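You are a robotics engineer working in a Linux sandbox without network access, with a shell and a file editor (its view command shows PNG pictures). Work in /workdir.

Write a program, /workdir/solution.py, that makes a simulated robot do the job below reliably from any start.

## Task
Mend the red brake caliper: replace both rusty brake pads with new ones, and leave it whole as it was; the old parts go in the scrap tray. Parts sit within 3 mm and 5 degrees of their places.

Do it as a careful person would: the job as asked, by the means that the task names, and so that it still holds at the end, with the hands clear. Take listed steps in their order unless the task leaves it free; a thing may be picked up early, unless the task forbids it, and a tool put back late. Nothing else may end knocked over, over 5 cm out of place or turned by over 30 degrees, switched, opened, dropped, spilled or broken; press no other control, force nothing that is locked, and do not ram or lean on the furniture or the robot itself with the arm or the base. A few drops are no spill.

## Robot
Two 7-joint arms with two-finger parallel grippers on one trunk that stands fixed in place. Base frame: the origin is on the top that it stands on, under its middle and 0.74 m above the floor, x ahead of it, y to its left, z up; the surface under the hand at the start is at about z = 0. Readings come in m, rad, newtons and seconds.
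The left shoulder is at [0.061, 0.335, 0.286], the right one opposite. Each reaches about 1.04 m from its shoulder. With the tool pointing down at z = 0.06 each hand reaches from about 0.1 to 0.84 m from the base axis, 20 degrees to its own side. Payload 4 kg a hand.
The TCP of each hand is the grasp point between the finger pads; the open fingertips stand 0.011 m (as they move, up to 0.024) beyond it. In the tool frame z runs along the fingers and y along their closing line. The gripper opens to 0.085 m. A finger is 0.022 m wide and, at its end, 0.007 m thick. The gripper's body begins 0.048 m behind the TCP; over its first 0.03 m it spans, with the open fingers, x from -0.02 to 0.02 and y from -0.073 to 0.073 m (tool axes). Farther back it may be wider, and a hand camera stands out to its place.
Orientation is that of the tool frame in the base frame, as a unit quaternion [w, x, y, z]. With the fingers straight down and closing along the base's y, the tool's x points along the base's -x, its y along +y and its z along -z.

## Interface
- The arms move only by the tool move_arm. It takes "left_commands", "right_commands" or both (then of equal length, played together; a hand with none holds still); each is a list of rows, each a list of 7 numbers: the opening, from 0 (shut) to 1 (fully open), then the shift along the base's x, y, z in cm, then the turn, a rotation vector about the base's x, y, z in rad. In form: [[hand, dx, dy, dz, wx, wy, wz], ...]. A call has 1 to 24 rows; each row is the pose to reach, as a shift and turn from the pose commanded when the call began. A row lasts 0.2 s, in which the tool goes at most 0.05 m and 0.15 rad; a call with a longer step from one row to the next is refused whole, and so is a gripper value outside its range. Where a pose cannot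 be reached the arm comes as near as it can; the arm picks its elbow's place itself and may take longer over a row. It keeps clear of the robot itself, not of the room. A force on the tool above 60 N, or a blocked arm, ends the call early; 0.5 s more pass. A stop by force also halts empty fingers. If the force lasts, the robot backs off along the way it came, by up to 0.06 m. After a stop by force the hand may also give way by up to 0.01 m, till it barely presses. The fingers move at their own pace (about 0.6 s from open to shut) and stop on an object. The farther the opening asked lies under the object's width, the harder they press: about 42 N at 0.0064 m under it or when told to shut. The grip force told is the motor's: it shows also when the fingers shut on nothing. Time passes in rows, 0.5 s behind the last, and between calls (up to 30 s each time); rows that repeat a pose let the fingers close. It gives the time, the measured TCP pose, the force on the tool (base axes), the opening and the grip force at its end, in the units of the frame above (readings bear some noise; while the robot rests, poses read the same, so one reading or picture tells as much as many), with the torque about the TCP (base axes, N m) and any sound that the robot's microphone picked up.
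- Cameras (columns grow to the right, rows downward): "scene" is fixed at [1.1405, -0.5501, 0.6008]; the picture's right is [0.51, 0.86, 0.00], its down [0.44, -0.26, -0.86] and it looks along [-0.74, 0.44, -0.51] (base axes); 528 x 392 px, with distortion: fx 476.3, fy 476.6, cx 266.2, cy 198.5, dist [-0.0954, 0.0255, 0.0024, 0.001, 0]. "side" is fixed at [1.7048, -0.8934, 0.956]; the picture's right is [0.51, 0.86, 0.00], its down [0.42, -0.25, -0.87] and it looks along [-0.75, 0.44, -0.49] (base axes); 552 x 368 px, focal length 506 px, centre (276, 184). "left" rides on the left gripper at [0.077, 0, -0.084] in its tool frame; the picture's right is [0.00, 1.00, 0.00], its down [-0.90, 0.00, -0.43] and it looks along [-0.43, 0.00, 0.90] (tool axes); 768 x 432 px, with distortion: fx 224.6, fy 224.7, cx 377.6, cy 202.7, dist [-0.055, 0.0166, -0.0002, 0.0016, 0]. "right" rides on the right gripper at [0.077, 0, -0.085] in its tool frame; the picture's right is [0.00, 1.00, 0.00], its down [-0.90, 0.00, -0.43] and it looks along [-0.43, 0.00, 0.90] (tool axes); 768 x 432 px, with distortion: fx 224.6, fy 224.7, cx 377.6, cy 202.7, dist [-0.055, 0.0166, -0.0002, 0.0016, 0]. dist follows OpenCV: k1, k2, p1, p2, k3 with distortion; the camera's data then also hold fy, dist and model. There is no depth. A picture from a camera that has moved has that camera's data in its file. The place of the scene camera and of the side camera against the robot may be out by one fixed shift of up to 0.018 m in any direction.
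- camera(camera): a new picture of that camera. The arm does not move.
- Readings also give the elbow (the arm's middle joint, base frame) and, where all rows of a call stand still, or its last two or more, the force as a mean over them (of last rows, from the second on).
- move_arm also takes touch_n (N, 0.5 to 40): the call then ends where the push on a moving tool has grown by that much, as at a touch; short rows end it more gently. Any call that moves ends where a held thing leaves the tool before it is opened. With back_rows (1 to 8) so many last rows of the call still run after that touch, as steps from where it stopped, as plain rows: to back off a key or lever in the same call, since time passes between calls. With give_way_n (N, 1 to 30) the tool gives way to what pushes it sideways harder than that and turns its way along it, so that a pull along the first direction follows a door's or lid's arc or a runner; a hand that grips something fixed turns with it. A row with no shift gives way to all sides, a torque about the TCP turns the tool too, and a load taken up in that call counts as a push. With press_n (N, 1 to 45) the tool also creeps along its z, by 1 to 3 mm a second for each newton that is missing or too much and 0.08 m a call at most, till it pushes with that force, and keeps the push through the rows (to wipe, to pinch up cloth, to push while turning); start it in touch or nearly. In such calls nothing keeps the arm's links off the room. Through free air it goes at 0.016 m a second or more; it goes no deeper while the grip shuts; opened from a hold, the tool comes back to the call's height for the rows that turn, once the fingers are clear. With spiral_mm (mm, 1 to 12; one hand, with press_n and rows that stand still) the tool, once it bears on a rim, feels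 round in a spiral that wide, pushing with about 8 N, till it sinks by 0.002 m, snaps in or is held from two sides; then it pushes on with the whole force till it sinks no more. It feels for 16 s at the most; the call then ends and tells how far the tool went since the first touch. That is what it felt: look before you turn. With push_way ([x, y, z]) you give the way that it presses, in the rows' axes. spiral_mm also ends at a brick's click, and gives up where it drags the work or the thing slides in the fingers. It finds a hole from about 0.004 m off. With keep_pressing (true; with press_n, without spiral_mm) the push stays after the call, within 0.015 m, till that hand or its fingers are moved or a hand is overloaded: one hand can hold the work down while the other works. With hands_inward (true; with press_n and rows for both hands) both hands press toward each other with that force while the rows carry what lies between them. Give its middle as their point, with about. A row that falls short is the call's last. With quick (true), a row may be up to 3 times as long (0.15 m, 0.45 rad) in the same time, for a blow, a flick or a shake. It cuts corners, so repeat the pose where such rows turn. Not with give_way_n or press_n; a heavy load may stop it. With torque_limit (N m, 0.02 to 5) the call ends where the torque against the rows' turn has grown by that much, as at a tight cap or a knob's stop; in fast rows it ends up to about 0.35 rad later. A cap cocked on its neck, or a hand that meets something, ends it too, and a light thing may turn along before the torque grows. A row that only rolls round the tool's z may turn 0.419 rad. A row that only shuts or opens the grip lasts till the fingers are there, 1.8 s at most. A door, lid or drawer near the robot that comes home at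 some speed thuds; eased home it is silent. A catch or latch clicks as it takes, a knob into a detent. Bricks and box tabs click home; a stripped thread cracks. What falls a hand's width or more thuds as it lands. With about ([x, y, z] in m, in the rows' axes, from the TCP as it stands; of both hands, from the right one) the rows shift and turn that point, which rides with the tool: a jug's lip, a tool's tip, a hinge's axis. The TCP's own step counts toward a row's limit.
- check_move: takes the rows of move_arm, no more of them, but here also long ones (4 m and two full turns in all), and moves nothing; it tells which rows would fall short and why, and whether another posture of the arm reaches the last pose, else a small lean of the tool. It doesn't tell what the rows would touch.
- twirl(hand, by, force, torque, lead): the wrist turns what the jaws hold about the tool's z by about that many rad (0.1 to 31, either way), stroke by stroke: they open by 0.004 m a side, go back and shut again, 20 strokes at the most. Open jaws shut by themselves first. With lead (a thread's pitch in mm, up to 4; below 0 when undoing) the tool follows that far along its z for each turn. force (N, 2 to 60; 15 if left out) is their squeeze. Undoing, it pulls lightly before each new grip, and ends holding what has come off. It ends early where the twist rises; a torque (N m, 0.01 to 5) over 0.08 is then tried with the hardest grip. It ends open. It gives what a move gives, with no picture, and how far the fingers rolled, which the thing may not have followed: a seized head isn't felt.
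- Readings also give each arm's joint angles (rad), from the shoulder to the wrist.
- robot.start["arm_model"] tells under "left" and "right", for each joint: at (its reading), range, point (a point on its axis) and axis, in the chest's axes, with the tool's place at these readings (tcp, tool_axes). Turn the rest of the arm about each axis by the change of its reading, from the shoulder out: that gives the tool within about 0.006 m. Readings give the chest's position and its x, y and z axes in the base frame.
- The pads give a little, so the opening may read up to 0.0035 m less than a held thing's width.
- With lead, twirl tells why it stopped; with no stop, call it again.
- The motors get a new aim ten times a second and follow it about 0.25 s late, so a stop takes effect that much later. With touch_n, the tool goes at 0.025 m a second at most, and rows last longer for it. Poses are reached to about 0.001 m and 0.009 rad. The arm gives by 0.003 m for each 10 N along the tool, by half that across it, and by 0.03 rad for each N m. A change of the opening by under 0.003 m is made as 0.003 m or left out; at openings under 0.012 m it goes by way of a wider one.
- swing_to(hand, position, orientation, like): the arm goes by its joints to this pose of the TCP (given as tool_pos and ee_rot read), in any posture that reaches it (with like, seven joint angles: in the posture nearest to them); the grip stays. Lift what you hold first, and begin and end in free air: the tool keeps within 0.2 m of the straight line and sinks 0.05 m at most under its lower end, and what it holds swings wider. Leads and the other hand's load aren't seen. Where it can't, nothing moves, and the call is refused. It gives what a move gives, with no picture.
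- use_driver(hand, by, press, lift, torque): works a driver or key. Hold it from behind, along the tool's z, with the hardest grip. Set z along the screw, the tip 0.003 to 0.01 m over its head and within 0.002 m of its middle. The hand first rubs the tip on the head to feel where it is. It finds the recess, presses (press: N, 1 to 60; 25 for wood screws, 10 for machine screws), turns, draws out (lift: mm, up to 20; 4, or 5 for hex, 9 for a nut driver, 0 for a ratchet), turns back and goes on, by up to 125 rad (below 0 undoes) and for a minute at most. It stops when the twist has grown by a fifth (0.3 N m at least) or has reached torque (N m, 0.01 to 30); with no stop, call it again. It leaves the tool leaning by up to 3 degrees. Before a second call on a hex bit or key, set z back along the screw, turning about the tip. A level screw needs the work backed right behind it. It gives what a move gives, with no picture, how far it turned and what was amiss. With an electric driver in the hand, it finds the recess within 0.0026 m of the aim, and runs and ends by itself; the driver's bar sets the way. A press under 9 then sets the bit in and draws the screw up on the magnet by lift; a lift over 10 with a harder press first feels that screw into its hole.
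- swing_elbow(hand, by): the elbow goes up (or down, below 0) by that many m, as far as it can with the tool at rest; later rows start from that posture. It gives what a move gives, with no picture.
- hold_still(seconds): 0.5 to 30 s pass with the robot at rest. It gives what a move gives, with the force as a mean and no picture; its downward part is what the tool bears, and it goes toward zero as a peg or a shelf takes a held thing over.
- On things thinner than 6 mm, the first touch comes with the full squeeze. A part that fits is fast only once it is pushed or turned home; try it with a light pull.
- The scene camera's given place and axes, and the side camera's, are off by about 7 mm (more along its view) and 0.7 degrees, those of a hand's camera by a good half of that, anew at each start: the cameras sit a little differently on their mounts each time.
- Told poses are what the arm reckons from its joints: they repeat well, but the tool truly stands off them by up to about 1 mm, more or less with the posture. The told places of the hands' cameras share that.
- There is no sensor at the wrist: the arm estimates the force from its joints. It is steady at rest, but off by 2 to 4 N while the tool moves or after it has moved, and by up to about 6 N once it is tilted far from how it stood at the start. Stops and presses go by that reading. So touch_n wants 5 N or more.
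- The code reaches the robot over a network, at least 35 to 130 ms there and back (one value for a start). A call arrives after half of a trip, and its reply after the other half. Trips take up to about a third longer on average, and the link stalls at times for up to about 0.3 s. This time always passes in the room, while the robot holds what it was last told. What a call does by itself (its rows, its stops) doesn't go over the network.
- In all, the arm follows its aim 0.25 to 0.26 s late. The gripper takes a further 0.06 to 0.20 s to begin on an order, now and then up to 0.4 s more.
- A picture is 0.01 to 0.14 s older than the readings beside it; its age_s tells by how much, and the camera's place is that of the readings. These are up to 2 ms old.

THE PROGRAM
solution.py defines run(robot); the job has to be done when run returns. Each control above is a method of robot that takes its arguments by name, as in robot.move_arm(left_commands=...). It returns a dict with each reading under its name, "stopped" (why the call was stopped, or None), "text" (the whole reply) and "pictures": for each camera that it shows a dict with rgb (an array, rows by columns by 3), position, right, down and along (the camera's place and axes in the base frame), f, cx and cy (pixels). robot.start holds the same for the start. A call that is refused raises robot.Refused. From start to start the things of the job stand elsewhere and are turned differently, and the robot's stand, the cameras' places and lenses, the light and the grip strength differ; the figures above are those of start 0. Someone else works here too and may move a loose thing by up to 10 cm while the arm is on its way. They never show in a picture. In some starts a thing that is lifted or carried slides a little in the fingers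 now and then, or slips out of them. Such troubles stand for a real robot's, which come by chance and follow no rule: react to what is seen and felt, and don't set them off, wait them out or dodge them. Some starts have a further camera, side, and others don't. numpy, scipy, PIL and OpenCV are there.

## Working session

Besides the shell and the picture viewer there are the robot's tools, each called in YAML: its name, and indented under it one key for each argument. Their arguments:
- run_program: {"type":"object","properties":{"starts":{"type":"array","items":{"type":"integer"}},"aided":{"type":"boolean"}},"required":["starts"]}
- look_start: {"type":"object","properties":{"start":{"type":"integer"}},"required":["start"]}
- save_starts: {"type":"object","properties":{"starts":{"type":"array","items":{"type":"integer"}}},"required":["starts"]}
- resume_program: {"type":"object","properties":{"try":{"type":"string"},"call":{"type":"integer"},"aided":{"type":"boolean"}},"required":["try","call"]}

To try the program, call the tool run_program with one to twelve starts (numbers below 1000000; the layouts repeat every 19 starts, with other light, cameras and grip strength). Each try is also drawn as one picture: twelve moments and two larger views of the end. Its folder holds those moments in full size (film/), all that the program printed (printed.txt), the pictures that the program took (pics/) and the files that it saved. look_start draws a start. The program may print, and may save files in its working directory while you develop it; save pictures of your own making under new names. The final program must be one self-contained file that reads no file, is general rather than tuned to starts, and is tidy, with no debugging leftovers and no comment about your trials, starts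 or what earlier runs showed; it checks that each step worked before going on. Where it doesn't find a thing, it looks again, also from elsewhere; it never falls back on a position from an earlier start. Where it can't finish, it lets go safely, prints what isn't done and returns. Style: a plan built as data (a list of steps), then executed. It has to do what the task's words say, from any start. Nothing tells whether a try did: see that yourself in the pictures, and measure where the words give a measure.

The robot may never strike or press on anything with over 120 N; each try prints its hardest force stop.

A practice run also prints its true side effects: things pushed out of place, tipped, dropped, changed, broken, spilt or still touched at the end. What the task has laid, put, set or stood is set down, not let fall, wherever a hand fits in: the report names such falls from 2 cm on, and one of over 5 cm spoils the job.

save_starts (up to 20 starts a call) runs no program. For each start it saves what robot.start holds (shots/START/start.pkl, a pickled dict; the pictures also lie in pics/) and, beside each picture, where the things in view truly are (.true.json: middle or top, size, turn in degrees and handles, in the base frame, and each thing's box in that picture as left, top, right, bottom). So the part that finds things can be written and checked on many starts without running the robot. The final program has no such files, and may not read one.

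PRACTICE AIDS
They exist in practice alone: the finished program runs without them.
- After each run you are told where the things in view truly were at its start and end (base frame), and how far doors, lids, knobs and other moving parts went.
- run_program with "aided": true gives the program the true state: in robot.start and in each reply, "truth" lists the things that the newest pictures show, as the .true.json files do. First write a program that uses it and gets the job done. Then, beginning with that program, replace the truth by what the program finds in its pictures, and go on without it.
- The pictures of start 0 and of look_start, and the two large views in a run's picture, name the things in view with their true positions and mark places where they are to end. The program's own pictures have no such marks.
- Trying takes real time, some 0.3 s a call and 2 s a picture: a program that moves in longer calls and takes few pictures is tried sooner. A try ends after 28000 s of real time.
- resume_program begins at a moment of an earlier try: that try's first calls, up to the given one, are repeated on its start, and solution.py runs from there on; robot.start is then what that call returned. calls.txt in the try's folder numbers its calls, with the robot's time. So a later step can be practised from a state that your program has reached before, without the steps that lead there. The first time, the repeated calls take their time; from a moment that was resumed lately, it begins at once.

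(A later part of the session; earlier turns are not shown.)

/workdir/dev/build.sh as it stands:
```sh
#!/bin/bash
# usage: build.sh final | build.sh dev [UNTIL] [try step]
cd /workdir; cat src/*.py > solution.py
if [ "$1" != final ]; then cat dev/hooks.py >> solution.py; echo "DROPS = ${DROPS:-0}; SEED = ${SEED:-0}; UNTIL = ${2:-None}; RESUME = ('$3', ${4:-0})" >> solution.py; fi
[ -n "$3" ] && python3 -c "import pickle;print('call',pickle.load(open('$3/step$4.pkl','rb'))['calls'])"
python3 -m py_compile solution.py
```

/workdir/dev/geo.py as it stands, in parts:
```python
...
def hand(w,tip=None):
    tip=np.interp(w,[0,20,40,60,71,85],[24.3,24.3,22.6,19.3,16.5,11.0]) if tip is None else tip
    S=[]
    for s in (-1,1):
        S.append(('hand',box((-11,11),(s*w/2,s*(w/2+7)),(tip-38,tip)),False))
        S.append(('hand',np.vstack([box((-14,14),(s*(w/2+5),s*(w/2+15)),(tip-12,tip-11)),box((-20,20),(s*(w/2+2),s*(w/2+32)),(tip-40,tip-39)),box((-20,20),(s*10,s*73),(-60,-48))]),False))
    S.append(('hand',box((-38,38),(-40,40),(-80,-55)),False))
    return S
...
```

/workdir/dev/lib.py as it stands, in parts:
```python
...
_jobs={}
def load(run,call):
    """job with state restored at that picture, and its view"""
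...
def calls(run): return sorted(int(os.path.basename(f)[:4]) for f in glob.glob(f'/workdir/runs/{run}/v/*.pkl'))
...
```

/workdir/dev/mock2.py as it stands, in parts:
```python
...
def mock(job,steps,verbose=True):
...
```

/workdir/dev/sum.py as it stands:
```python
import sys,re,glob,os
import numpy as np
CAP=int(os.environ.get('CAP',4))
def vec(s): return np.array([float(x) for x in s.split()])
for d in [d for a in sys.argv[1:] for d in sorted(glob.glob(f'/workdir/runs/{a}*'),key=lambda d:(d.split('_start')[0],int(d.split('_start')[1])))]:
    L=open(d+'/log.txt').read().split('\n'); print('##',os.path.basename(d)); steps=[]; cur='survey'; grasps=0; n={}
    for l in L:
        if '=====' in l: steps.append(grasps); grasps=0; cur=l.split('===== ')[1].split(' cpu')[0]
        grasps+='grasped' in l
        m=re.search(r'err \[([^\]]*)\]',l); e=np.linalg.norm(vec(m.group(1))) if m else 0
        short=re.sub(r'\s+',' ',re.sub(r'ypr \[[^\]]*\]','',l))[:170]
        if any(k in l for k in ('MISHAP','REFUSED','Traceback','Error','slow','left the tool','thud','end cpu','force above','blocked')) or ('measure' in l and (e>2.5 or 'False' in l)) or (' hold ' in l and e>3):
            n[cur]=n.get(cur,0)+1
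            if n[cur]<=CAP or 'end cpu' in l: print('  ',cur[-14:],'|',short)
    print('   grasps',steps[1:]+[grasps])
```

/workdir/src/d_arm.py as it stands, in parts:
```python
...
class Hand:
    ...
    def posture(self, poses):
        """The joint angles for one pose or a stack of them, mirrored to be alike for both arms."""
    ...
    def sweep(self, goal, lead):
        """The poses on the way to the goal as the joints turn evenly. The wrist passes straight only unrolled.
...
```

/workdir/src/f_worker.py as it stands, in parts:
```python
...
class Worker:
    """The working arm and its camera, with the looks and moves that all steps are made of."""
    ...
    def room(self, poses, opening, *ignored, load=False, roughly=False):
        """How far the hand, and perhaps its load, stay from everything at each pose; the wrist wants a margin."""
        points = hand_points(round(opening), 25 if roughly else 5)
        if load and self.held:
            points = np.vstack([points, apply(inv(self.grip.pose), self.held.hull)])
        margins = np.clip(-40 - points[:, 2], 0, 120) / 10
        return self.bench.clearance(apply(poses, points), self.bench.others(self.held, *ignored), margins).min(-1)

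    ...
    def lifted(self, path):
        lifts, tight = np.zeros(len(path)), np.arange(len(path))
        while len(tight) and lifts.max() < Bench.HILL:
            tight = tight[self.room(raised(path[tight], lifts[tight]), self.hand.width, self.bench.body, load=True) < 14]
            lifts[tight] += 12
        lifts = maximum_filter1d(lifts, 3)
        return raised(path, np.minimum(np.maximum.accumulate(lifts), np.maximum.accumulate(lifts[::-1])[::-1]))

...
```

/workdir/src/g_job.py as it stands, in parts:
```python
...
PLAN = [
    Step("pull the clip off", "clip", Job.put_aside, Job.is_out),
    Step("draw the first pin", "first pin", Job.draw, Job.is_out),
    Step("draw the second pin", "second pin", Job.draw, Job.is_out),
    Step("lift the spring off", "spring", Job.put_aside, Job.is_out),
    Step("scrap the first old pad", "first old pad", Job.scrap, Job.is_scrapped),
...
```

```bash
cd /workdir && cat > /tmp/r1.py <<'E'
import sys
src=open('/workdir/dev/mock2.py').read().split("for a in sys.argv[1:]:")[0]
exec(src)
_route=Worker.route
def route(self,goal):
    if self.held:
        for lead in (0,-1,1):
            s=self.hand.sweep(goal,lead); way=self.lifted(s)
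            r=self.room(way,self.hand.width,load=True,roughly=True)
            print('      route',self.held.name,lead,'rawz %.0f z %.0f'%(s[:,2,3].max(),way[:,2,3].max()),way[way[:,2,3].argmax()][:2,3],'room %.0f at %d/%d'%(r.min(),r.argmin(),len(r)), 'q',self.hand.posture(self.hand.aim),self.hand.posture(goal))
    return _route(self,goal)
Worker.route=route
a=sys.argv[1]
d=pickle.load(open(f'/workdir/runs/{a}/step0.pkl','rb')); _jobs.clear(); job,v=load(a,[c for c in calls(a) if c>d['calls']][1]); print('##',a,int(a.split('start')[1])%19); mock(job,PLAN)
E
(python3 /tmp/r1.py 029_start167 > /tmp/a.txt 2>&1 &  python3 /tmp/r1.py 029_start153 > /tmp/b.txt 2>&1; wait); cut -c1-200 /tmp/a.txt; grep -A5 clip /tmp/b.txt | cut -c1-200
```

```text
## 029_start167 15
pull the clip off
   grip [-9.5  0.  24.5] w 20 c 0.6 z [ 0.  -0.5 -0.9] goal [ 500. -480.    3.] z [ 0.4 -0.8 -0.5] strain 0.0 1.6s
      route clip 0 rawz 200 z 391 [573.3 121. ] room -20 at 24/62 q [ 1.3  0.5  0.   1.6 -0.1  1.5 -0.2] [ 0.4  0.9  0.   2.3  1.4 -1.1  0.1]
      route clip -1 rawz 226 z 340 [430.6  75.1] room -92 at 15/77 q [ 1.3  0.5  0.   1.6 -0.1  1.5 -0.2] [ 0.4  0.9  0.   2.3  1.4 -1.1  0.1]
      route clip 1 rawz 606 z 666 [752.3 -31.4] room 14 at 13/78 q [ 1.3  0.5  0.   1.6 -0.1  1.5 -0.2] [ 0.4  0.9  0.   2.3  1.4 -1.1  0.1]
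draw the first pin
   grip [46.6  0.  16.4] w 11 c 1.7 z [ 0.  -0.3 -1. ] goal [137.7 -72.4  96. ] z [ 0.  -0.3 -1. ] strain 0.2 0.2s
   grip [19.1  3.4 16.1] w 6 c 1.9 z [-0.2 -0.3 -0.9] goal [ 137.7 -107.4   96. ] z [-0.2 -0.3 -0.9] strain 0.0 0.1s
   grip [19.1  0.  16.4] w 6 c 0.0 z [-0.2 -0.3 -0.9] goal [ 300.  -160.2    4.4] z [-0.  -0.3 -1. ] strain 0.0 1.4s
      route first pin 0 rawz 182 z 182 [ 141.2 -191.5] room 24 at 5/13 q [ 1.   0.1  0.   2.3  0.   1.1 -0.6] [ 0.8  0.5  0.   2.2 -0.3  0.7 -0.5]
      route first pin -1 rawz 182 z 182 [ 141.2 -191.5] room 18 at 9/18 q [ 1.   0.1  0.   2.3  0.   1.1 -0.6] [ 0.8  0.5  0.   2.2 -0.3  0.7 -0.5]
      route first pin 1 rawz 182 z 182 [ 141.2 -191.5] room 28 at 0/18 q [ 1.   0.1  0.   2.3  0.   1.1 -0.6] [ 0.8  0.5  0.   2.2 -0.3  0.7 -0.5]
draw the second pin
   grip [46.6  3.4 16.1] w 11 c 1.9 z [-0.2 -0.3 -0.9] goal [192.7 -72.4  96. ] z [-0.2 -0.3 -0.9] strain 0.0 0.2s
   grip [23.5  6.4 15.8] w 6 c 1.1 z [-0.4 -0.  -0.9] goal [ 192.7 -107.4   96. ] z [-0.4 -0.  -0.9] strain 0.0 0.1s
   grip [23.5 -0.  17. ] w 6 c 0.0 z [-0.4 -0.  -0.9] goal [ 360.1 -320.2    4.4] z [ 0. -0. -1.] strain 0.0 1.9s
      route second pin 0 rawz 182 z 182 [ 199.1 -195.9] room 28 at 0/19 q [0.5 0.2 0.  2.2 0.2 1.1 1.9] [-0.   0.4  0.   2.3 -0.1  0.5  1.1]
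      route second pin -1 rawz 182 z 182 [ 199.1 -195.9] room 28 at 0/27 q [0.5 0.2 0.  2.2 0.2 1.1 1.9] [-0.   0.4  0.   2.3 -0.1  0.5  1.1]
      route second pin 1 rawz 182 z 182 [ 199.1 -195.9] room 28 at 0/27 q [0.5 0.2 0.  2.2 0.2 1.1 1.9] [-0.   0.4  0.   2.3 -0.1  0.5  1.1]
lift the spring off
   grip [ 0.  0. 34.] w 14 c 0.1 z [ 0. -0. -1.] goal [ 400. -440.    0.] z [ 0.  0. -1.] strain 0.0 6.2s
      route spring 0 rawz 188 z 249 [ 290.5 -128. ] room 17 at 25/46 q [ 1.2  0.1  0.   2.2  0.   0.9 -0.4] [-0.3  0.4  0.   2.1  0.   0.6  1.8]
      route spring -1 rawz 188 z 332 [ 371.  -153.9] room 18 at 32/62 q [ 1.2  0.1  0.   2.2  0.   0.9 -0.4] [-0.3  0.4  0.   2.1  0.   0.6  1.8]
      route spring 1 rawz 188 z 188 [165.2 -70.4] room 28 at 0/62 q [ 1.2  0.1  0.   2.2  0.   0.9 -0.4] [-0.3  0.4  0.   2.1  0.   0.6  1.8]
scrap the first old pad
   grip [ 4.  0. 57.] w 8 c 0.4 z [-0. -0. -1.] goal [ 190.2 -316.1   14. ] z [-0.7 -0.3 -0.7] strain 0.0 0.3s
      route first old pad 0 rawz 167 z 188 [171.5 -97.8] room 17 at 6/31 q [1.2 0.1 0.  2.3 0.  0.8 1.2] [ 0.3  0.7  0.   2.  -0.1  1.3  1.5]
      route first old pad -1 rawz 167 z 191 [165.2 -92.4] room 19 at 5/41 q [1.2 0.1 0.  2.3 0.  0.8 1.2] [ 0.3  0.7  0.   2.  -0.1  1.3  1.5]
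      route first old pad 1 rawz 167 z 179 [165.2 -92.4] room 17 at 7/41 q [1.2 0.1 0.  2.3 0.  0.8 1.2] [ 0.3  0.7  0.   2.  -0.1  1.3  1.5]
scrap the second old pad
   grip [ 4.  0. 57.] w 8 c 0.2 z [ 0.  0. -1.] goal [ 189.3 -380.7    6. ] z [-0.7 -0.3 -0.7] strain 0.0 1.3s
      route second old pad 0 rawz 167 z 184 [213.  -98.4] room 14 at 3/34 q [ 1.2  0.2  0.   2.2  0.   0.8 -1.9] [ 0.1  0.7  0.   2.1 -0.2  1.2 -1.7]
      route second old pad -1 rawz 167 z 193 [164.4 -77.3] room 15 at 43/44 q [ 1.2  0.2  0.   2.2  0.   0.8 -1.9] [ 0.1  0.7  0.   2.1 -0.2  1.2 -1.7]
      route second old pad 1 rawz 167 z 179 [165.2 -48.4] room 15 at 43/44 q [ 1.2  0.2  0.   2.2  0.   0.8 -1.9] [ 0.1  0.7  0.   2.1 -0.2  1.2 -1.7]
fit the first new pad
   none 0s
   grip [-0.9  0.  51.9] w 76 c 1.5 z [-0.3  0.6 -0.7] goal [ 323.8 -246.5    0. ] z [-0.4  0.6 -0.7] strain 0.0 1.2s
      route first new pad 0 rawz 126 z 126 [ 249.1 -418.4] room 28 at 6/16 q [-0.8  0.6  0.   2.   0.2  1.3  0.2] [-0.3  0.7  0.   2.   0.5  1.2  0.3]
      route first new pad -1 rawz 126 z 126 [ 249.1 -418.4] room 28 at 0/18 q [-0.8  0.6  0.   2.   0.2  1.3  0.2] [-0.3  0.7  0.   2.   0.5  1.2  0.3]
      route first new pad 1 rawz 126 z 126 [ 249.1 -418.4] room 28 at 0/18 q [-0.8  0.6  0.   2.   0.2  1.3  0.2] [-0.3  0.7  0.   2.   0.5  1.2  0.3]
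   grip [ 7.5 -1.5 56.9] w 15 c 0.3 z [-0.1 -0.  -1. ] goal [165.2 -96.4  40. ] z [-0.1 -0.  -1. ] strain 0.1 0.1s
      route first new pad 0 rawz 169 z 188 [192.3 -96.4] room 18 at 22/25 q [ 0.4  0.3  0.   2.2 -0.   0.7 -0.2] [1.1 0.1 0.  2.2 0.1 0.8 1. ]
      route first new pad -1 rawz 169 z 181 [ 242.6 -134.8] room 20 at 25/33 q [ 0.4  0.3  0.   2.2 -0.   0.7 -0.2] [1.1 0.1 0.  2.2 0.1 0.8 1. ]
      route first new pad 1 rawz 169 z 189 [169.4 -85.3] room 15 at 19/33 q [ 0.4  0.3  0.   2.2 -0.   0.7 -0.2] [1.1 0.1 0.  2.2 0.1 0.8 1. ]
fit the second new pad
   grip [ 7.5  0.  57. ] w 15 c 0.9 z [ 0.  0. -1.] goal [165.2 -44.4  40. ] z [-0. -0. -1.] strain 0.1 0.0s
      route second new pad 0 rawz 169 z 189 [211.9 -83.1] room 17 at 44/49 q [-0.6  0.2  0.   2.4  0.   0.6  2.1] [1.2 0.2 0.  2.2 0.  0.8 1.2]
      route second new pad -1 rawz 169 z 181 [165.2 -55.9] room 19 at 50/57 q [-0.6  0.2  0.   2.4  0.   0.6  2.1] [1.2 0.2 0.  2.2 0.  0.8 1.2]
      route second new pad 1 rawz 169 z 190 [155.7 -80.6] room 17 at 39/57 q [-0.6  0.2  0.   2.4  0.   0.6  2.1] [1.2 0.2 0.  2.2 0.  0.8 1.2]
put the spring back
   grip [ 0.  0. 34.] w 14 c 0.0 z [ 0.  0. -1.] goal [165.2 -70.4  84. ] z [ 0. -0. -1.] strain 0.1 0.0s
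      route spring 0 rawz 148 z 245 [ 289.4 -129. ] room 16 at 38/46 q [-0.3  0.4  0.   2.1  0.   0.6  1.8] [ 1.2  0.2  0.   2.3  0.   0.7 -0.4]
      route spring -1 rawz 148 z 160 [165.2 -70.4] room 21 at 53/61 q [-0.3  0.4  0.   2.1  0.   0.6  1.8] [ 1.2  0.2  0.   2.3  0.   0.7 -0.4]
      route spring 1 rawz 148 z 332 [ 383.9 -178.9] room 16 at 57/61 q [-0.3  0.4  0.   2.1  0.   0.6  1.8] [ 1.2  0.2  0.   2.3  0.   0.7 -0.4]
push the first pin home
   grip [-1.2  0.  23.4] w 6 c 1.2 z [-0.  -0.3 -1. ] goal [ 137.8 -169.4   96. ] z [-0.2 -0.3 -0.9] strain 0.0 0.2s
      route first pin 0 rawz 127 z 156 [ 176.4 -162.9] room 21 at 5/10 q [ 0.8  0.5  0.   2.1 -0.3  0.8 -0.5] [ 1.   0.3  0.   2.3  0.1  0.9 -0.6]
      route first pin -1 rawz 127 z 151 [ 153.1 -174.2] room 19 at 4/15 q [ 0.8  0.5  0.   2.1 -0.3  0.8 -0.5] [ 1.   0.3  0.   2.3  0.1  0.9 -0.6]
      route first pin 1 rawz 127 z 154 [ 176.2 -154.5] room 16 at 10/15 q [ 0.8  0.5  0.   2.1 -0.3  0.8 -0.5] [ 1.   0.3  0.   2.3  0.1  0.9 -0.6]
   grip [68.   7.3 16.6] w 0 c 1.7 z [-0.5 -0.  -0.9] goal [ 137.7 -118.4   96. ] z [-0.5 -0.  -0.9] strain 0.2 0.0s
push the second pin home
   grip [ 3.2 -0.  22. ] w 6 c 0.1 z [ 0. -0. -1.] goal [ 192.8 -169.4   96. ] z [-0.4 -0.  -0.9] strain 0.0 0.1s
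      route second pin 0 rawz 124 z 148 [ 200.1 -172.5] room 20 at 16/19 q [ 0.1  0.4  0.   2.3 -0.1  0.5  1.2] [0.6 0.3 0.  2.3 0.3 0.9 1.9]
      route second pin -1 rawz 124 z 148 [ 211.7 -183.7] room 23 at 24/25 q [ 0.1  0.4  0.   2.3 -0.1  0.5  1.2] [0.6 0.3 0.  2.3 0.3 0.9 1.9]
      route second pin 1 rawz 124 z 148 [ 200.1 -172.5] room 18 at 20/25 q [ 0.1  0.4  0.   2.3 -0.1  0.5  1.2] [0.6 0.3 0.  2.3 0.3 0.9 1.9]
   grip [68.   4.9 17.4] w 0 c 1.1 z [-0.4 -0.  -0.9] goal [ 192.7 -118.4   96. ] z [-0.4 -0.  -0.9] strain 0.0 0.0s
snap the clip on
   grip [-20.5  -0.   24.5] w 20 c 0.0 z [ 0.4 -0.8 -0.5] goal [165.2 -29.4 106. ] z [ 0.  -0.5 -0.9] strain 0.3 0.0s
      route clip 0 rawz 208 z 376 [592.2  97.1] room -27 at 35/59 q [ 0.3  0.9  0.   2.3  1.4 -1.1  0. ] [ 1.4  0.6  0.   1.6 -0.1  1.4 -0.2]
      route clip -1 rawz 538 z 562 [791.7 -72.7] room 17 at 10/78 q [ 0.3  0.9  0.   2.3  1.4 -1.1  0. ] [ 1.4  0.6  0.   1.6 -0.1  1.4 -0.2]
      route clip 1 rawz 199 z 338 [457.3  65.2] room -92 at 57/75 q [ 0.3  0.9  0.   2.3  1.4 -1.1  0. ] [ 1.4  0.6  0.   1.6 -0.1  1.4 -0.2]
cpu 47 666 clip 752.0 -31.0
pull the clip off
   grip [-9.5  0.  24.5] w 20 c 0.6 z [ 0.  -0.5 -0.9] goal [ 520. -520.    3.] z [ 0.4 -0.8 -0.5] strain 0.0 1.1s
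      route clip 0 rawz 207 z 447 [617.7  73.6] room -18 at 25/62 q [ 1.4  0.5  0.   1.6 -0.1  1.5 -0.2] [ 0.3  0.9  0.   2.3  1.3 -1.1  0.1]
      route clip -1 rawz 220 z 339 [ 569.5 -212.2] room -92 at 19/79 q [ 1.4  0.5  0.   1.6 -0.1  1.5 -0.2] [ 0.3  0.9  0.   2.3  1.3 -1.1  0.1]
      route clip 1 rawz 608 z 800 [ 786.8 -133.2] room 14 at 13/81 q [ 1.4  0.5  0.   1.6 -0.1  1.5 -0.2] [ 0.3  0.9  0.   2.3  1.3 -1.1  0.1]
      mast/hill -18.785779767914164 [ 519.1 -523.7   71.6]
draw the first pin
   grip [46.6  0.  16.4] w 11 c 1.7 z [ 0.  -0.3 -1. ] goal [137.4 -72.2  96. ] z [ 0.  -0.3 -1. ] strain 0.2 0.2s
   grip [19.1  3.4 16.1] w 6 c 1.9 z [-0.2 -0.3 -0.9] goal [ 137.5 -107.2   96. ] z [-0.2 -0.3 -0.9] strain 0.0 0.2s
   grip [19.1  0.  16.4] w 6 c 0.0 z [-0.2 -0.3 -0.9] goal [239.9 100.2   4.4] z [-0.1  0.3 -1. ] strain 0.0 1.2s
--
snap the clip on
   grip [-20.5   0.   24.5] w 20 c 0.0 z [ 0.4 -0.7 -0.5] goal [164.7 -29.1 106. ] z [ 0.  -0.5 -0.9] strain 0.3 0.1s
      route clip 0 rawz 214 z 430 [634.6  50. ] room -25 at 36/61 q [ 0.2  0.9  0.   2.3  1.2 -1.  -0. ] [ 1.4  0.6  0.   1.6 -0.1  1.4 -0.2]
      route clip -1 rawz 536 z 704 [ 821.  -176.5] room 18 at 60/79 q [ 0.2  0.9  0.   2.3  1.2 -1.  -0. ] [ 1.4  0.6  0.   1.6 -0.1  1.4 -0.2]
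      route clip 1 rawz 190 z 331 [186.1 244.8] room -92 at 62/78 q [ 0.2  0.9  0.   2.3  1.2 -1.  -0. ] [ 1.4  0.6  0.   1.6 -0.1  1.4 -0.2]
cpu 50 704 clip 821.0 -176.0
```

```bash
cd /workdir && cp /tmp/src_029/d_arm.py /tmp/src_029/f_worker.py src/ && diff -ru /tmp/src_029 src; cp -r src dev/builds/src_030; dev/build.sh final && wc -l solution.py && awk 'length>130' solution.py | wc -l; python3 -m pyflakes solution.py 2>&1 | head
```

```text
diff -ru /tmp/src_029/g_job.py src/g_job.py
--- /tmp/src_029/g_job.py	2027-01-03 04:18:44.145238740 +0000
+++ src/g_job.py	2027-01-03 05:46:51.869884967 +0000
@@ -119,7 +119,7 @@
                 guesses = [shift(x, y) @ before @ turn("z", yaw) for x, y in itertools.product(range(-140, 141, 20), repeat=2)
                            for yaw in range(-75, 76, 15)]
                 search(tray, views, self.bench.others(tray, *contents), guesses, np.eye(3), 8 * FLAT, self.bench.is_bare)
-            if best_fit(tray, views, self.bench.others(tray), scatter(tray.pose), 4 * FLAT) > 0.45:
+            if self.refit_tray(views):
                 break
         else:
             raise GiveUp("the scrap tray was lost from sight")
@@ -128,6 +128,13 @@
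             part.pose = tray.pose @ inv(before) @ part.pose
         return stayed
 
+    def refit_tray(self, views):
+        """Fits the tray to the views if they show it about where it is believed to be, and tells whether they do."""
+        tray, before = self.tray, self.tray.pose
+        seen = best_fit(tray, views, self.bench.others(tray), scatter(before), 4 * FLAT) > 0.45
+        tray.pose = tray.pose if seen else before
+        return seen
+
     def in_tray(self):
         return [part for part in self.parts.values() if part is not self.worker.held and self.is_scrapped(part)]
 
@@ -153,6 +160,7 @@
 
     def hints(self, part, views, within):
         """Places around the part where the views show its colour, and nothing else accounts for that."""
+        self.refit_tray(views)
         evidence = (Evidence(view, part, self.bench.others(part), part.centre[None], within, self.bench.is_bare) for view in views)
         hints = np.vstack([np.zeros((0, 6)), *(e.hints(60) for e in evidence)])
         hints = hints[np.unique(np.rint(hints[:, :3] / 8), axis=0, return_index=True)[1]]
@@ -198,8 +206,9 @@
             search(part, views, others, [landing], np.eye(3), 2 * FLAT, is_bare)
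             resting = best_fit(part, views, others, [part.pose], 2 * FLAT, reaches=(3, 2, 2)) + 0.15
             fit, part.pose = (resting, part.pose) if resting > fit else (fit, free)
-        points = apply(part.pose, part.hull)
-        adrift = max(-points[:, 2].min(), self.bench.clearance(points, others, hilly=False).min(), 4) - 4
+        sinking = apply(raised(part.pose, -np.arange(40)), part.hull)
+        borne = self.bench.clearance(sinking, others, hilly=False).min(1) < 0.5
+        adrift = max(-sinking[0, :, 2].min(), np.argmax([*borne, True]), 4) - 4
         gain = search(part, views, others, [part.pose], np.eye(3), 0 * FREE, is_bare)[0]
         return Sight(fit + 2 * gain - adrift / 6, part.pose)
 
1737 solution.py
15
python3.13: No module named pyflakes
```

```bash
cd /workdir && dev/build.sh dev && cp solution.py dev/builds/030.py && df -h /workdir | tail -1 && du -sh runs
```

```text
/dev/vda        252G  6.4G   75G   8% /
4.8G	runs
```

run_program:
  starts: [170,171,172,173,175,177,178,182,183,184,187,188]
  aided: true

```text
start 170: the program ran to its end; ended at 1205 s after 621 calls; force stops 0; side effects: none; picture: runs/030_start170/film.png
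truly, at the start (base frame, m): new brake pad middle [0.802, 0.155, 0.036], turned 180.0 degrees; new brake pad middle [0.738, 0.155, 0.036], turned 180.0 degrees; cross spring middle [0.53, 0.135, 0.095], turned 180.0 degrees; pad pin middle [0.528, 0.162, 0.096], turned 88.0 degrees; pad pin middle [0.528, 0.108, 0.096], turned 88.0 degrees; pin clip middle [0.571, 0.135, 0.106], turned 180.0 degrees; rusty brake pad middle [0.552, 0.135, 0.072], turned 180.0 degrees; rusty brake pad middle [0.508, 0.135, 0.072], turned 0.0 degrees; scrap top [0.256, 0.256, 0.004], turned -154.0 degrees; leaflet middle [0.452, -0.143, 0.133], turned -169.0 degrees; scrap tray middle [0.256, 0.256, 0.015], turned -154.0 degrees
truly, at the end (base frame, m): new brake pad middle [0.549, 0.135, 0.072], turned 180.0 degrees; new brake pad middle [0.511, 0.134, 0.072], turned 0.0 degrees; cross spring middle [0.53, 0.135, 0.095], turned -180.0 degrees; pad pin middle [0.528, 0.162, 0.096], turned -91.0 degrees; pad pin middle [0.528, 0.108, 0.096], turned -91.0 degrees; pin clip middle [0.571, 0.135, 0.106], turned 180.0 degrees; rusty brake pad middle [0.222, 0.227, 0.008], turned -150.0 degrees; rusty brake pad middle [0.275, 0.282, 0.008], turned 107.0 degrees; scrap top [0.256, 0.256, 0.004], turned -154.0 degrees; leaflet middle [0.452, -0.143, 0.133], turned -169.0 degrees; scrap tray middle [0.256, 0.256, 0.015], turned -154.0 degrees
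Both pads are replaced and the caliper is whole again.

start 171: the program ran to its end; ended at 1135 s after 569 calls; force stops 0; side effects: none; picture: runs/030_start171/film.png
truly, at the start (base frame, m): new brake pad middle [0.198, -0.155, 0.036], turned 0.0 degrees; new brake pad middle [0.262, -0.155, 0.036], turned 0.0 degrees; cross spring middle [0.47, -0.135, 0.095], turned 0.0 degrees; pad pin middle [0.472, -0.162, 0.096], turned -92.0 degrees; pad pin middle [0.472, -0.108, 0.096], turned -92.0 degrees; pin clip middle [0.429, -0.135, 0.106], turned 0.0 degrees; rusty brake pad middle [0.448, -0.135, 0.072], turned 0.0 degrees; rusty brake pad middle [0.492, -0.135, 0.072], turned 180.0 degrees; scrap top [0.729, -0.093, 0.004], turned -26.0 degrees; leaflet middle [0.569, 0.152, 0.133], turned -4.0 degrees; scrap tray middle [0.729, -0.093, 0.015], turned -26.0 degrees
truly, at the end (base frame, m): new brake pad middle [0.489, -0.135, 0.072], turned 180.0 degrees; new brake pad middle [0.451, -0.135, 0.072], turned 0.0 degrees; cross spring middle [0.47, -0.135, 0.095], turned 0.0 degrees; pad pin middle [0.471, -0.162, 0.096], turned -88.0 degrees; pad pin middle [0.472, -0.108, 0.096], turned 90.0 degrees; pin clip middle [0.429, -0.135, 0.106], turned 0.0 degrees; rusty brake pad middle [0.689, -0.089, 0.008], turned -28.0 degrees; rusty brake pad middle [0.762, -0.1, 0.008], turned 64.0 degrees; scrap top [0.729, -0.093, 0.004], turned -26.0 degrees; leaflet middle [0.569, 0.152, 0.133], turned -4.0 degrees
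Both pads are replaced and the caliper is whole again.

start 172: the program ran to its end; ended at 2227 s after 1029 calls; force stops 0; side effects: none; picture: runs/030_start172/film.png
truly, at the start (base frame, m): new brake pad middle [0.145, 0.202, 0.036], turned -90.0 degrees; new brake pad middle [0.145, 0.138, 0.036], turned -90.0 degrees; cross spring middle [0.165, -0.07, 0.095], turned -90.0 degrees; pad pin middle [0.138, -0.072, 0.096], turned 178.0 degrees; pad pin middle [0.192, -0.072, 0.096], turned 178.0 degrees; pin clip middle [0.165, -0.029, 0.106], turned -90.0 degrees; rusty brake pad middle [0.165, -0.048, 0.072], turned -90.0 degrees; rusty brake pad middle [0.165, -0.092, 0.072], turned 90.0 degrees; scrap top [0.224, -0.352, 0.004], turned -105.0 degrees; leaflet middle [0.43, 0.022, 0.133], turned -89.0 degrees; scrap tray middle [0.224, -0.352, 0.015], turned -105.0 degrees
truly, at the end (base frame, m): new brake pad middle [0.165, -0.051, 0.072], turned -90.0 degrees; new brake pad middle [0.165, -0.089, 0.072], turned 90.0 degrees; cross spring middle [0.165, -0.07, 0.095], turned -91.0 degrees; pad pin middle [0.138, -0.071, 0.096], turned 0.0 degrees; pad pin middle [0.192, -0.071, 0.096], turned -1.0 degrees; pin clip middle [0.165, -0.029, 0.106], turned -90.0 degrees; rusty brake pad middle [0.225, -0.389, 0.012], turned 76.0 degrees; rusty brake pad middle [0.222, -0.321, 0.008], turned 176.0 degrees; scrap top [0.224, -0.352, 0.004], turned -105.0 degrees; leaflet middle [0.43, 0.022, 0.133], turned -89.0 degrees
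Both pads are replaced and the caliper is whole again.

start 173: the program ran to its end; ended at 1212 s after 628 calls; force stops 0; side effects: none; picture: runs/030_start173/film.png
truly, at the start (base frame, m): new brake pad middle [0.198, -0.155, 0.036], turned 0.0 degrees; new brake pad middle [0.262, -0.155, 0.036], turned 0.0 degrees; cross spring middle [0.47, -0.135, 0.095], turned 0.0 degrees; pad pin middle [0.472, -0.162, 0.096], turned -92.0 degrees; pad pin middle [0.472, -0.108, 0.096], turned -92.0 degrees; pin clip middle [0.429, -0.135, 0.106], turned 0.0 degrees; rusty brake pad middle [0.448, -0.135, 0.072], turned 0.0 degrees; rusty brake pad middle [0.492, -0.135, 0.072], turned 180.0 degrees; scrap top [0.692, -0.103, 0.004], turned 31.0 degrees; leaflet middle [0.515, 0.154, 0.133], turned -9.0 degrees; scrap tray middle [0.692, -0.103, 0.015], turned 31.0 degrees
truly, at the end (base frame, m): new brake pad middle [0.489, -0.136, 0.072], turned 180.0 degrees; new brake pad middle [0.451, -0.135, 0.072], turned 0.0 degrees; cross spring middle [0.47, -0.136, 0.095], turned 0.0 degrees; pad pin middle [0.471, -0.162, 0.096], turned -91.0 degrees; pad pin middle [0.473, -0.108, 0.096], turned 88.0 degrees; pin clip middle [0.429, -0.135, 0.106], turned 0.0 degrees; rusty brake pad middle [0.719, -0.074, 0.011], turned -149.0 degrees; rusty brake pad middle [0.67, -0.116, 0.008], turned 164.0 degrees; scrap top [0.692, -0.103, 0.004], turned 31.0 degrees; leaflet middle [0.515, 0.154, 0.133], turned -9.0 degrees; scrap tray middle [0.692, -0.103, 0.015], turned 31.0 degrees
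Both pads are replaced and the caliper is whole again.

start 175: the program ran to its end; ended at 1641 s after 813 calls; force stops 0; side effects: none; picture: runs/030_start175/film.png
truly, at the start (base frame, m): new brake pad middle [0.198, -0.155, 0.036], turned 0.0 degrees; new brake pad middle [0.262, -0.155, 0.036], turned 0.0 degrees; cross spring middle [0.47, -0.135, 0.095], turned 0.0 degrees; pad pin middle [0.472, -0.162, 0.096], turned -92.0 degrees; pad pin middle [0.472, -0.108, 0.096], turned -92.0 degrees; pin clip middle [0.429, -0.135, 0.106], turned 0.0 degrees; rusty brake pad middle [0.448, -0.135, 0.072], turned 0.0 degrees; rusty brake pad middle [0.492, -0.135, 0.072], turned 180.0 degrees; scrap top [0.699, -0.152, 0.004], turned 28.0 degrees; leaflet middle [0.419, 0.154, 0.133], turned 17.0 degrees
truly, at the end (base frame, m): new brake pad middle [0.489, -0.136, 0.072], turned 180.0 degrees; new brake pad middle [0.451, -0.136, 0.072], turned 0.0 degrees; cross spring middle [0.47, -0.135, 0.095], turned 0.0 degrees; pad pin middle [0.471, -0.162, 0.096], turned -91.0 degrees; pad pin middle [0.472, -0.108, 0.096], turned 89.0 degrees; pin clip middle [0.429, -0.135, 0.106], turned -180.0 degrees; rusty brake pad middle [0.733, -0.12, 0.008], turned 161.0 degrees; rusty brake pad middle [0.68, -0.183, 0.008], turned 166.0 degrees; scrap top [0.699, -0.152, 0.004], turned 28.0 degrees; leaflet middle [0.419, 0.154, 0.133], turned 17.0 degrees; scrap tray middle [0.699, -0.152, 0.015], turned 28.0 degrees
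Both pads are replaced and the caliper is whole again.

start 177: the program ran to its end; ended at 1694 s after 880 calls; force stops 0; side effects: none; picture: runs/030_start177/film.png
truly, at the start (base frame, m): new brake pad middle [0.802, 0.155, 0.036], turned 180.0 degrees; new brake pad middle [0.738, 0.155, 0.036], turned 180.0 degrees; cross spring middle [0.53, 0.135, 0.095], turned 180.0 degrees; pad pin middle [0.528, 0.162, 0.096], turned 88.0 degrees; pad pin middle [0.528, 0.108, 0.096], turned 88.0 degrees; pin clip middle [0.571, 0.135, 0.106], turned 180.0 degrees; rusty brake pad middle [0.552, 0.135, 0.072], turned 180.0 degrees; rusty brake pad middle [0.508, 0.135, 0.072], turned 0.0 degrees; scrap top [0.256, 0.244, 0.004], turned -162.0 degrees; leaflet middle [0.57, -0.138, 0.133], turned -169.0 degrees; scrap tray middle [0.256, 0.244, 0.015], turned -162.0 degrees
truly, at the end (base frame, m): new brake pad middle [0.549, 0.135, 0.072], turned 180.0 degrees; new brake pad middle [0.511, 0.136, 0.072], turned 0.0 degrees; cross spring middle [0.53, 0.135, 0.095], turned 180.0 degrees; pad pin middle [0.528, 0.162, 0.096], turned -90.0 degrees; pad pin middle [0.528, 0.108, 0.096], turned -89.0 degrees; pin clip middle [0.571, 0.135, 0.106], turned 180.0 degrees; rusty brake pad middle [0.216, 0.218, 0.008], turned -148.0 degrees; rusty brake pad middle [0.278, 0.268, 0.008], turned -16.0 degrees; scrap top [0.255, 0.244, 0.004], turned -162.0 degrees; scrap tray middle [0.255, 0.244, 0.015], turned -162.0 degrees; leaflet middle [0.57, -0.138, 0.133], turned -169.0 degrees
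Both pads are replaced and the caliper is whole again.

start 178: the program ran to its end; ended at 1378 s after 757 calls; force stops 0; side effects: none; picture: runs/030_start178/film.png
truly, at the start (base frame, m): new brake pad middle [0.198, -0.155, 0.036], turned 0.0 degrees; new brake pad middle [0.262, -0.155, 0.036], turned 0.0 degrees; cross spring middle [0.47, -0.135, 0.095], turned 0.0 degrees; pad pin middle [0.472, -0.162, 0.096], turned -92.0 degrees; pad pin middle [0.472, -0.108, 0.096], turned -92.0 degrees; pin clip middle [0.429, -0.135, 0.106], turned 0.0 degrees; rusty brake pad middle [0.448, -0.135, 0.072], turned 0.0 degrees; rusty brake pad middle [0.492, -0.135, 0.072], turned 180.0 degrees; scrap top [0.785, -0.157, 0.004], turned -2.0 degrees; leaflet middle [0.521, 0.155, 0.133], turned 6.0 degrees
truly, at the end (base frame, m): new brake pad middle [0.489, -0.135, 0.072], turned 180.0 degrees; new brake pad middle [0.451, -0.136, 0.072], turned 0.0 degrees; cross spring middle [0.47, -0.135, 0.095], turned 0.0 degrees; pad pin middle [0.471, -0.162, 0.096], turned -90.0 degrees; pad pin middle [0.472, -0.108, 0.096], turned 91.0 degrees; pin clip middle [0.429, -0.135, 0.106], turned 0.0 degrees; rusty brake pad middle [0.833, -0.171, 0.008], turned 1.0 degrees; rusty brake pad middle [0.757, -0.149, 0.008], turned 9.0 degrees; scrap top [0.785, -0.157, 0.004], turned -2.0 degrees; leaflet middle [0.521, 0.155, 0.133], turned 6.0 degrees
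Both pads are replaced and the caliper is whole again.

start 182: the program ran to its end; ended at 1746 s after 888 calls; force stops 0; side effects: none; picture: runs/030_start182/film.png
truly, at the start (base frame, m): new brake pad middle [0.198, -0.155, 0.036], turned 0.0 degrees; new brake pad middle [0.262, -0.155, 0.036], turned 0.0 degrees; cross spring middle [0.47, -0.135, 0.095], turned 0.0 degrees; pad pin middle [0.472, -0.162, 0.096], turned -92.0 degrees; pad pin middle [0.472, -0.108, 0.096], turned -92.0 degrees; pin clip middle [0.429, -0.135, 0.106], turned 0.0 degrees; rusty brake pad middle [0.448, -0.135, 0.072], turned 0.0 degrees; rusty brake pad middle [0.492, -0.135, 0.072], turned 180.0 degrees; scrap top [0.748, -0.128, 0.004], turned -6.0 degrees; leaflet middle [0.352, 0.15, 0.133], turned 12.0 degrees
truly, at the end (base frame, m): new brake pad middle [0.488, -0.135, 0.072], turned 179.0 degrees; new brake pad middle [0.451, -0.136, 0.072], turned 0.0 degrees; cross spring middle [0.47, -0.136, 0.095], turned 1.0 degrees; pad pin middle [0.472, -0.162, 0.096], turned -90.0 degrees; pad pin middle [0.472, -0.108, 0.096], turned -88.0 degrees; pin clip middle [0.429, -0.135, 0.106], turned 0.0 degrees; rusty brake pad middle [0.708, -0.136, 0.008], turned -23.0 degrees; rusty brake pad middle [0.781, -0.11, 0.008], turned 82.0 degrees; scrap top [0.748, -0.128, 0.004], turned -6.0 degrees; leaflet middle [0.352, 0.15, 0.133], turned 12.0 degrees
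Both pads are replaced and the caliper is whole again.

start 183: the program ran to its end; ended at 1351 s after 724 calls; force stops 0; side effects: none; picture: runs/030_start183/film.png
truly, at the start (base frame, m): new brake pad middle [0.802, 0.155, 0.036], turned 180.0 degrees; new brake pad middle [0.738, 0.155, 0.036], turned 180.0 degrees; cross spring middle [0.53, 0.135, 0.095], turned 180.0 degrees; pad pin middle [0.528, 0.162, 0.096], turned 88.0 degrees; pad pin middle [0.528, 0.108, 0.096], turned 88.0 degrees; pin clip middle [0.571, 0.135, 0.106], turned 180.0 degrees; rusty brake pad middle [0.552, 0.135, 0.072], turned 180.0 degrees; rusty brake pad middle [0.508, 0.135, 0.072], turned 0.0 degrees; scrap top [0.258, 0.23, 0.004], turned -176.0 degrees; leaflet middle [0.556, -0.139, 0.133], turned 177.0 degrees; scrap tray middle [0.258, 0.23, 0.015], turned -176.0 degrees
truly, at the end (base frame, m): new brake pad middle [0.549, 0.135, 0.072], turned -180.0 degrees; new brake pad middle [0.511, 0.135, 0.072], turned 0.0 degrees; cross spring middle [0.53, 0.135, 0.095], turned -180.0 degrees; pad pin middle [0.528, 0.162, 0.096], turned 90.0 degrees; pad pin middle [0.527, 0.108, 0.096], turned -90.0 degrees; pin clip middle [0.571, 0.135, 0.106], turned -180.0 degrees; rusty brake pad middle [0.211, 0.216, 0.008], turned -169.0 degrees; rusty brake pad middle [0.287, 0.234, 0.008], turned 16.0 degrees; scrap top [0.258, 0.23, 0.004], turned -176.0 degrees; scrap tray middle [0.258, 0.23, 0.015], turned -176.0 degrees; leaflet middle [0.556, -0.139, 0.133], turned 177.0 degrees
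Both pads are replaced and the caliper is whole again.

start 184: the program ran to its end; ended at 1147 s after 601 calls; force stops 0; side effects: none; picture: runs/030_start184/film.png
truly, at the start (base frame, m): new brake pad middle [0.198, -0.155, 0.036], turned 0.0 degrees; new brake pad middle [0.262, -0.155, 0.036], turned 0.0 degrees; cross spring middle [0.47, -0.135, 0.095], turned 0.0 degrees; pad pin middle [0.472, -0.162, 0.096], turned -92.0 degrees; pad pin middle [0.472, -0.108, 0.096], turned -92.0 degrees; pin clip middle [0.429, -0.135, 0.106], turned 0.0 degrees; rusty brake pad middle [0.448, -0.135, 0.072], turned 0.0 degrees; rusty brake pad middle [0.492, -0.135, 0.072], turned 180.0 degrees; scrap top [0.738, -0.131, 0.004], turned -14.0 degrees; leaflet middle [0.474, 0.101, 0.133], turned 1.0 degrees
truly, at the end (base frame, m): new brake pad middle [0.489, -0.136, 0.072], turned 180.0 degrees; new brake pad middle [0.451, -0.135, 0.072], turned 0.0 degrees; cross spring middle [0.47, -0.135, 0.095], turned 0.0 degrees; pad pin middle [0.471, -0.162, 0.096], turned -90.0 degrees; pad pin middle [0.471, -0.108, 0.096], turned 88.0 degrees; pin clip middle [0.429, -0.135, 0.106], turned 1.0 degrees; rusty brake pad middle [0.7, -0.135, 0.008], turned -8.0 degrees; rusty brake pad middle [0.771, -0.141, 0.008], turned 100.0 degrees; scrap top [0.738, -0.131, 0.004], turned -14.0 degrees; leaflet middle [0.474, 0.101, 0.133], turned 1.0 degrees
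Both pads are replaced and the caliper is whole again.

start 187: the program ran to its end; ended at 2036 s after 943 calls; force stops 0; side effects: none; picture: runs/030_start187/film.png
truly, at the start (base frame, m): new brake pad middle [0.802, 0.155, 0.036], turned 180.0 degrees; new brake pad middle [0.738, 0.155, 0.036], turned 180.0 degrees; cross spring middle [0.53, 0.135, 0.095], turned 180.0 degrees; pad pin middle [0.528, 0.162, 0.096], turned 88.0 degrees; pad pin middle [0.528, 0.108, 0.096], turned 88.0 degrees; pin clip middle [0.571, 0.135, 0.106], turned 180.0 degrees; rusty brake pad middle [0.552, 0.135, 0.072], turned 180.0 degrees; rusty brake pad middle [0.508, 0.135, 0.072], turned 0.0 degrees; scrap top [0.308, 0.218, 0.004], turned -164.0 degrees; leaflet middle [0.453, -0.174, 0.133], turned -168.0 degrees; scrap tray middle [0.308, 0.218, 0.015], turned -164.0 degrees
truly, at the end (base frame, m): new brake pad middle [0.549, 0.134, 0.072], turned -180.0 degrees; new brake pad middle [0.511, 0.135, 0.072], turned 0.0 degrees; cross spring middle [0.53, 0.135, 0.095], turned 180.0 degrees; pad pin middle [0.528, 0.162, 0.096], turned -90.0 degrees; pad pin middle [0.528, 0.108, 0.096], turned -91.0 degrees; pin clip middle [0.571, 0.135, 0.106], turned 180.0 degrees; rusty brake pad middle [0.272, 0.195, 0.011], turned 15.0 degrees; rusty brake pad middle [0.335, 0.229, 0.008], turned 29.0 degrees; scrap top [0.308, 0.218, 0.004], turned -164.0 degrees; scrap tray middle [0.308, 0.218, 0.015], turned -164.0 degrees; leaflet middle [0.453, -0.174, 0.133], turned -168.0 degrees
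Both pads are replaced and the caliper is whole again.

start 188: the program ran to its end; ended at 1307 s after 706 calls; force stops 0; side effects: none; picture: runs/030_start188/film.png
truly, at the start (base frame, m): new brake pad middle [0.198, -0.155, 0.036], turned 0.0 degrees; new brake pad middle [0.262, -0.155, 0.036], turned 0.0 degrees; cross spring middle [0.47, -0.135, 0.095], turned 0.0 degrees; pad pin middle [0.472, -0.162, 0.096], turned -92.0 degrees; pad pin middle [0.472, -0.108, 0.096], turned -92.0 degrees; pin clip middle [0.429, -0.135, 0.106], turned 0.0 degrees; rusty brake pad middle [0.448, -0.135, 0.072], turned 0.0 degrees; rusty brake pad middle [0.492, -0.135, 0.072], turned 180.0 degrees; scrap top [0.686, -0.244, 0.004], turned -10.0 degrees; leaflet middle [0.566, 0.148, 0.133], turned 16.0 degrees
truly, at the end (base frame, m): new brake pad middle [0.489, -0.135, 0.072], turned 180.0 degrees; new brake pad middle [0.451, -0.136, 0.072], turned 0.0 degrees; cross spring middle [0.47, -0.134, 0.095], turned 0.0 degrees; pad pin middle [0.472, -0.162, 0.096], turned -88.0 degrees; pad pin middle [0.473, -0.108, 0.096], turned 89.0 degrees; pin clip middle [0.429, -0.135, 0.106], turned 0.0 degrees; rusty brake pad middle [0.733, -0.245, 0.008], turned 16.0 degrees; rusty brake pad middle [0.647, -0.247, 0.008], turned -160.0 degrees; scrap top [0.685, -0.249, 0.004], turned -9.0 degrees; leaflet middle [0.566, 0.148, 0.133], turned 16.0 degrees; scrap tray middle [0.685, -0.249, 0.015], turned -9.0 degrees
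Both pads are replaced and the caliper is whole again.
```

```bash
cd /workdir; python3 dev/sum.py 030 | cut -c1-220; cat dev/lq.sh
```

```text
## 030_start170
   ap the clip on |  574 1120.3 REFUSED swing_to it found no way there; nothing moved
   ap the clip on |  575 1123.4 REFUSED swing_to it found no way there; nothing moved
   ap the clip on |  577 1129.8 REFUSED swing_to it found no way there; nothing moved
   ap the clip on |  578 1132.2 REFUSED swing_to it found no way there; nothing moved
   ap the clip on |  617 1205.0 end cpu 73.97 pics 81
   grasps [1, 3, 2, 1, 1, 1, 1, 2, 1, 1, 1, 1]
## 030_start171
   the spring off |  191 386.3 slow spot 12.89
   the spring off |  191 386.3 slow measure 15.93
   ap the clip on |  569 1135.0 end cpu 96.56 pics 78
   grasps [1, 2, 2, 1, 1, 1, 1, 1, 1, 1, 1, 1]
## 030_start172
    the first pin |  95 224.1 ! move_arm [ 136.4 -153.4 111.5] [ 0.3 2.4 -1.1] stopped in row 3 (right hand): the held thing left the tool; the commanded pose is now the measured one
    the first pin |  95 224.1 MISHAP in twist the first pin slipped out of the fingers
   second old pad |  352 764.5 measure second old pad True [165. -48.1 72.5] seat [0. 0. 0.] err [1. 2.9 0.5] true yaw -94.0 tilt 0
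   first pin home |  554 1182.2 ! move_arm [ 143.1 -132.9 121.9] [2.2 1.8 0.1] stopped in row 3 (right hand): the held thing left the tool; the commanded pose is now the measured one
   first pin home |  554 1182.2 MISHAP in twist the first pin slipped out of the fingers
   first pin home |  565 1206.0 measure first pin True [ 137.9 -143.2 95.9] seat [71.2 0. 0. ] err [0.9 5.8 3.9] true yaw 2.0 tilt 96
   first pin home |  594 1260.9 measure first pin True [ 137.9 -146.9 95.9] seat [74.9 0. 0. ] err [0.9 2.1 3.9] true yaw 1.0 tilt 96
   ap the clip on | 1029 2227.3 end cpu 213.40 pics 153
   grasps [1, 3, 3, 1, 1, 1, 1, 2, 1, 4, 1, 1]
## 030_start173
   ap the clip on |  628 1212.3 end cpu 69.30 pics 79
   grasps [1, 2, 2, 1, 1, 1, 1, 1, 1, 1, 1, 1]
## 030_start175
   he spring back |  466 922.2 MISHAP in fit the spring does not go in
   ap the clip on |  699 1339.2 ! move_arm [704.4 -10.6 78.8] [ 1.8 -3.5 -3.4] stopped in row 8 (right hand): the held thing left the tool; the commanded pose is now the measured one
   ap the clip on |  699 1339.2 MISHAP in take the clip slipped out of the fingers
   ap the clip on |  712 1369.7 slow pair 18.93
   ap the clip on |  735 1442.8 slow put_aside 20.77
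   ap the clip on |  813 1641.0 end cpu 134.69 pics 102
   grasps [1, 2, 3, 1, 1, 1, 1, 1, 2, 1, 1, 4]
## 030_start177
    the first pin |  88 203.8 ! move_arm [444.2 163.7 110.2] [ 1.8 -1.1 -1.8] stopped in row 3 (left hand): the held thing left the tool; the commanded pose is now the measured one
    the first pin |  88 203.8 MISHAP in twist the first pin slipped out of the fingers
   first pin home |  582 1157.3 MISHAP in start the first pin does not go in
   first pin home |  659 1288.0 MISHAP in start the first pin does not go in
   first pin home |  669 1309.0 measure first pin True [456.5 162.7 95.9] seat [71.4 0. 0. ] err [ 1.5 0.7 -3.1] true yaw -87.0 tilt 86
   ap the clip on |  880 1693.6 end cpu 98.22 pics 115
   grasps [1, 4, 3, 1, 1, 1, 1, 2, 1, 2, 1, 1]
## 030_start178
   second old pad |  274 564.5 measure second old pad True [ 832.6 -171.2 10.8] err [-0.4 -0.2 2.8] true yaw 1.0 tilt 90
   he spring back |  418 816.2 MISHAP in fit the spring does not go in
   he spring back |  514 954.4 MISHAP in fit the spring does not go in
   ap the clip on |  757 1378.4 end cpu 74.80 pics 88
   grasps [1, 2, 2, 1, 1, 1, 1, 1, 3, 1, 1, 1]
## 030_start182
    the first pin |  104 226.6 ! move_arm [ 558.2 -156.5 113.9] [-1.2 1.1 0.3] stopped in row 5 (right hand): the held thing left the tool; the commanded pose is now the measured one
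    the first pin |  104 226.6 MISHAP in twist the first pin slipped out of the fingers
   second old pad |  369 736.0 measure second old pad True [ 454. -111.6 33.1] seat [-10.4 23. -32.3] err [ 3. 23.4 -38.9] true yaw -4.0 tilt 0
   second old pad |  372 754.9 MISHAP in drag there is no way to move the second old pad
   second old pad |  385 789.9 slow measure 16.61
   first pin home |  579 1190.9 MISHAP in start the first pin does not go in
   first pin home |  590 1215.5 measure first pin True [ 549.3 -162. 95.9] seat [77.6 0. 0. ] err [-0.7 0. 2.9] true yaw -95.0 tilt 93
   ap the clip on |  888 1745.7 end cpu 128.40 pics 117
   grasps [1, 3, 3, 1, 1, 1, 1, 1, 1, 2, 1, 2]
## 030_start183
   the second pin |  151 309.4 ! move_arm [440.7 112.4 110.4] [-0.4 -2.1 1.1] stopped in row 5 (left hand): the held thing left the tool; the commanded pose is now the measured one
   the second pin |  151 309.4 MISHAP in twist the second pin slipped out of the fingers
   ap the clip on |  693 1291.7 measure clip True [571.2 136. 102.5] seat [-0.4 -0.7 -3.5] err [ 0.2 1. -3.5] true yaw 180.0 tilt 0
   ap the clip on |  724 1350.8 end cpu 82.44 pics 90
   grasps [1, 2, 3, 1, 1, 1, 1, 2, 1, 1, 1, 2]
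## 030_start184
   ap the clip on |  601 1146.8 end cpu 67.59 pics 76
   grasps [1, 2, 2, 1, 1, 1, 1, 1, 1, 1, 1, 1]
## 030_start187
    the first pin |  91 201.0 ! move_arm [440.8 161.3 109.6] [-0.8 1.6 0.5] stopped in row 5 (left hand): the held thing left the tool; the commanded pose is now the measured one
    the first pin |  91 201.0 MISHAP in twist the first pin slipped out of the fingers
   the spring off |  248 479.9 slow spot 14.50
   the spring off |  248 479.9 measure spring True [528.3 134.9 93.2] seat [ 0.9 0.7 -2. ] err [-1.7 0.9 -1.8] true yaw -180.0 tilt 0
   the spring off |  248 479.9 slow measure 17.14
   first pin home |  528 1047.4 MISHAP in start the first pin does not go in
   ap the clip on |  668 1285.0 slow pair 16.30
   ap the clip on |  679 1320.4 MISHAP in grasp the fingers missed the clip
   ap the clip on |  689 1342.0 slow pair 17.98
   ap the clip on |  699 1384.5 ! move_arm [665.4 193.8 29. ] [0. 0.4 3.6] stopped in row 1 (left hand): the held thing left the tool; the commanded pose is now the measured one
   ap the clip on |  943 2035.7 end cpu 342.08 pics 148
   grasps [1, 3, 2, 1, 1, 1, 1, 2, 1, 1, 1, 3]
## 030_start188
   ap the clip on |  706 1307.0 end cpu 70.24 pics 78
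   grasps [1, 2, 3, 1, 1, 1, 1, 1, 1, 1, 1, 1]
#!/bin/bash
# lq.sh run from to [include-regex]
awk -v a=$2 -v b=$3 '$1>=a && $1<=b' /workdir/runs/$1/log.txt | grep -E "${4:-measure|choose|grasped|MISHAP|release|INJECTED|REFUSED|=====|slow}" | sed -E 's/ +/ /g; s/\[ /[/g; s/ \]/]/g; s/^ ?([0-9]+) [0-9.]+/\1/; s/move_arm //; s/(first|second) //; s/true yaw/ty/; s/([0-9]{2,})\.[0-9]*/\1/g; s/ q \[.*//' | cut -c1-${W:-130} | uniq -f1 -c | sed -E 's/^ +1 //'
```

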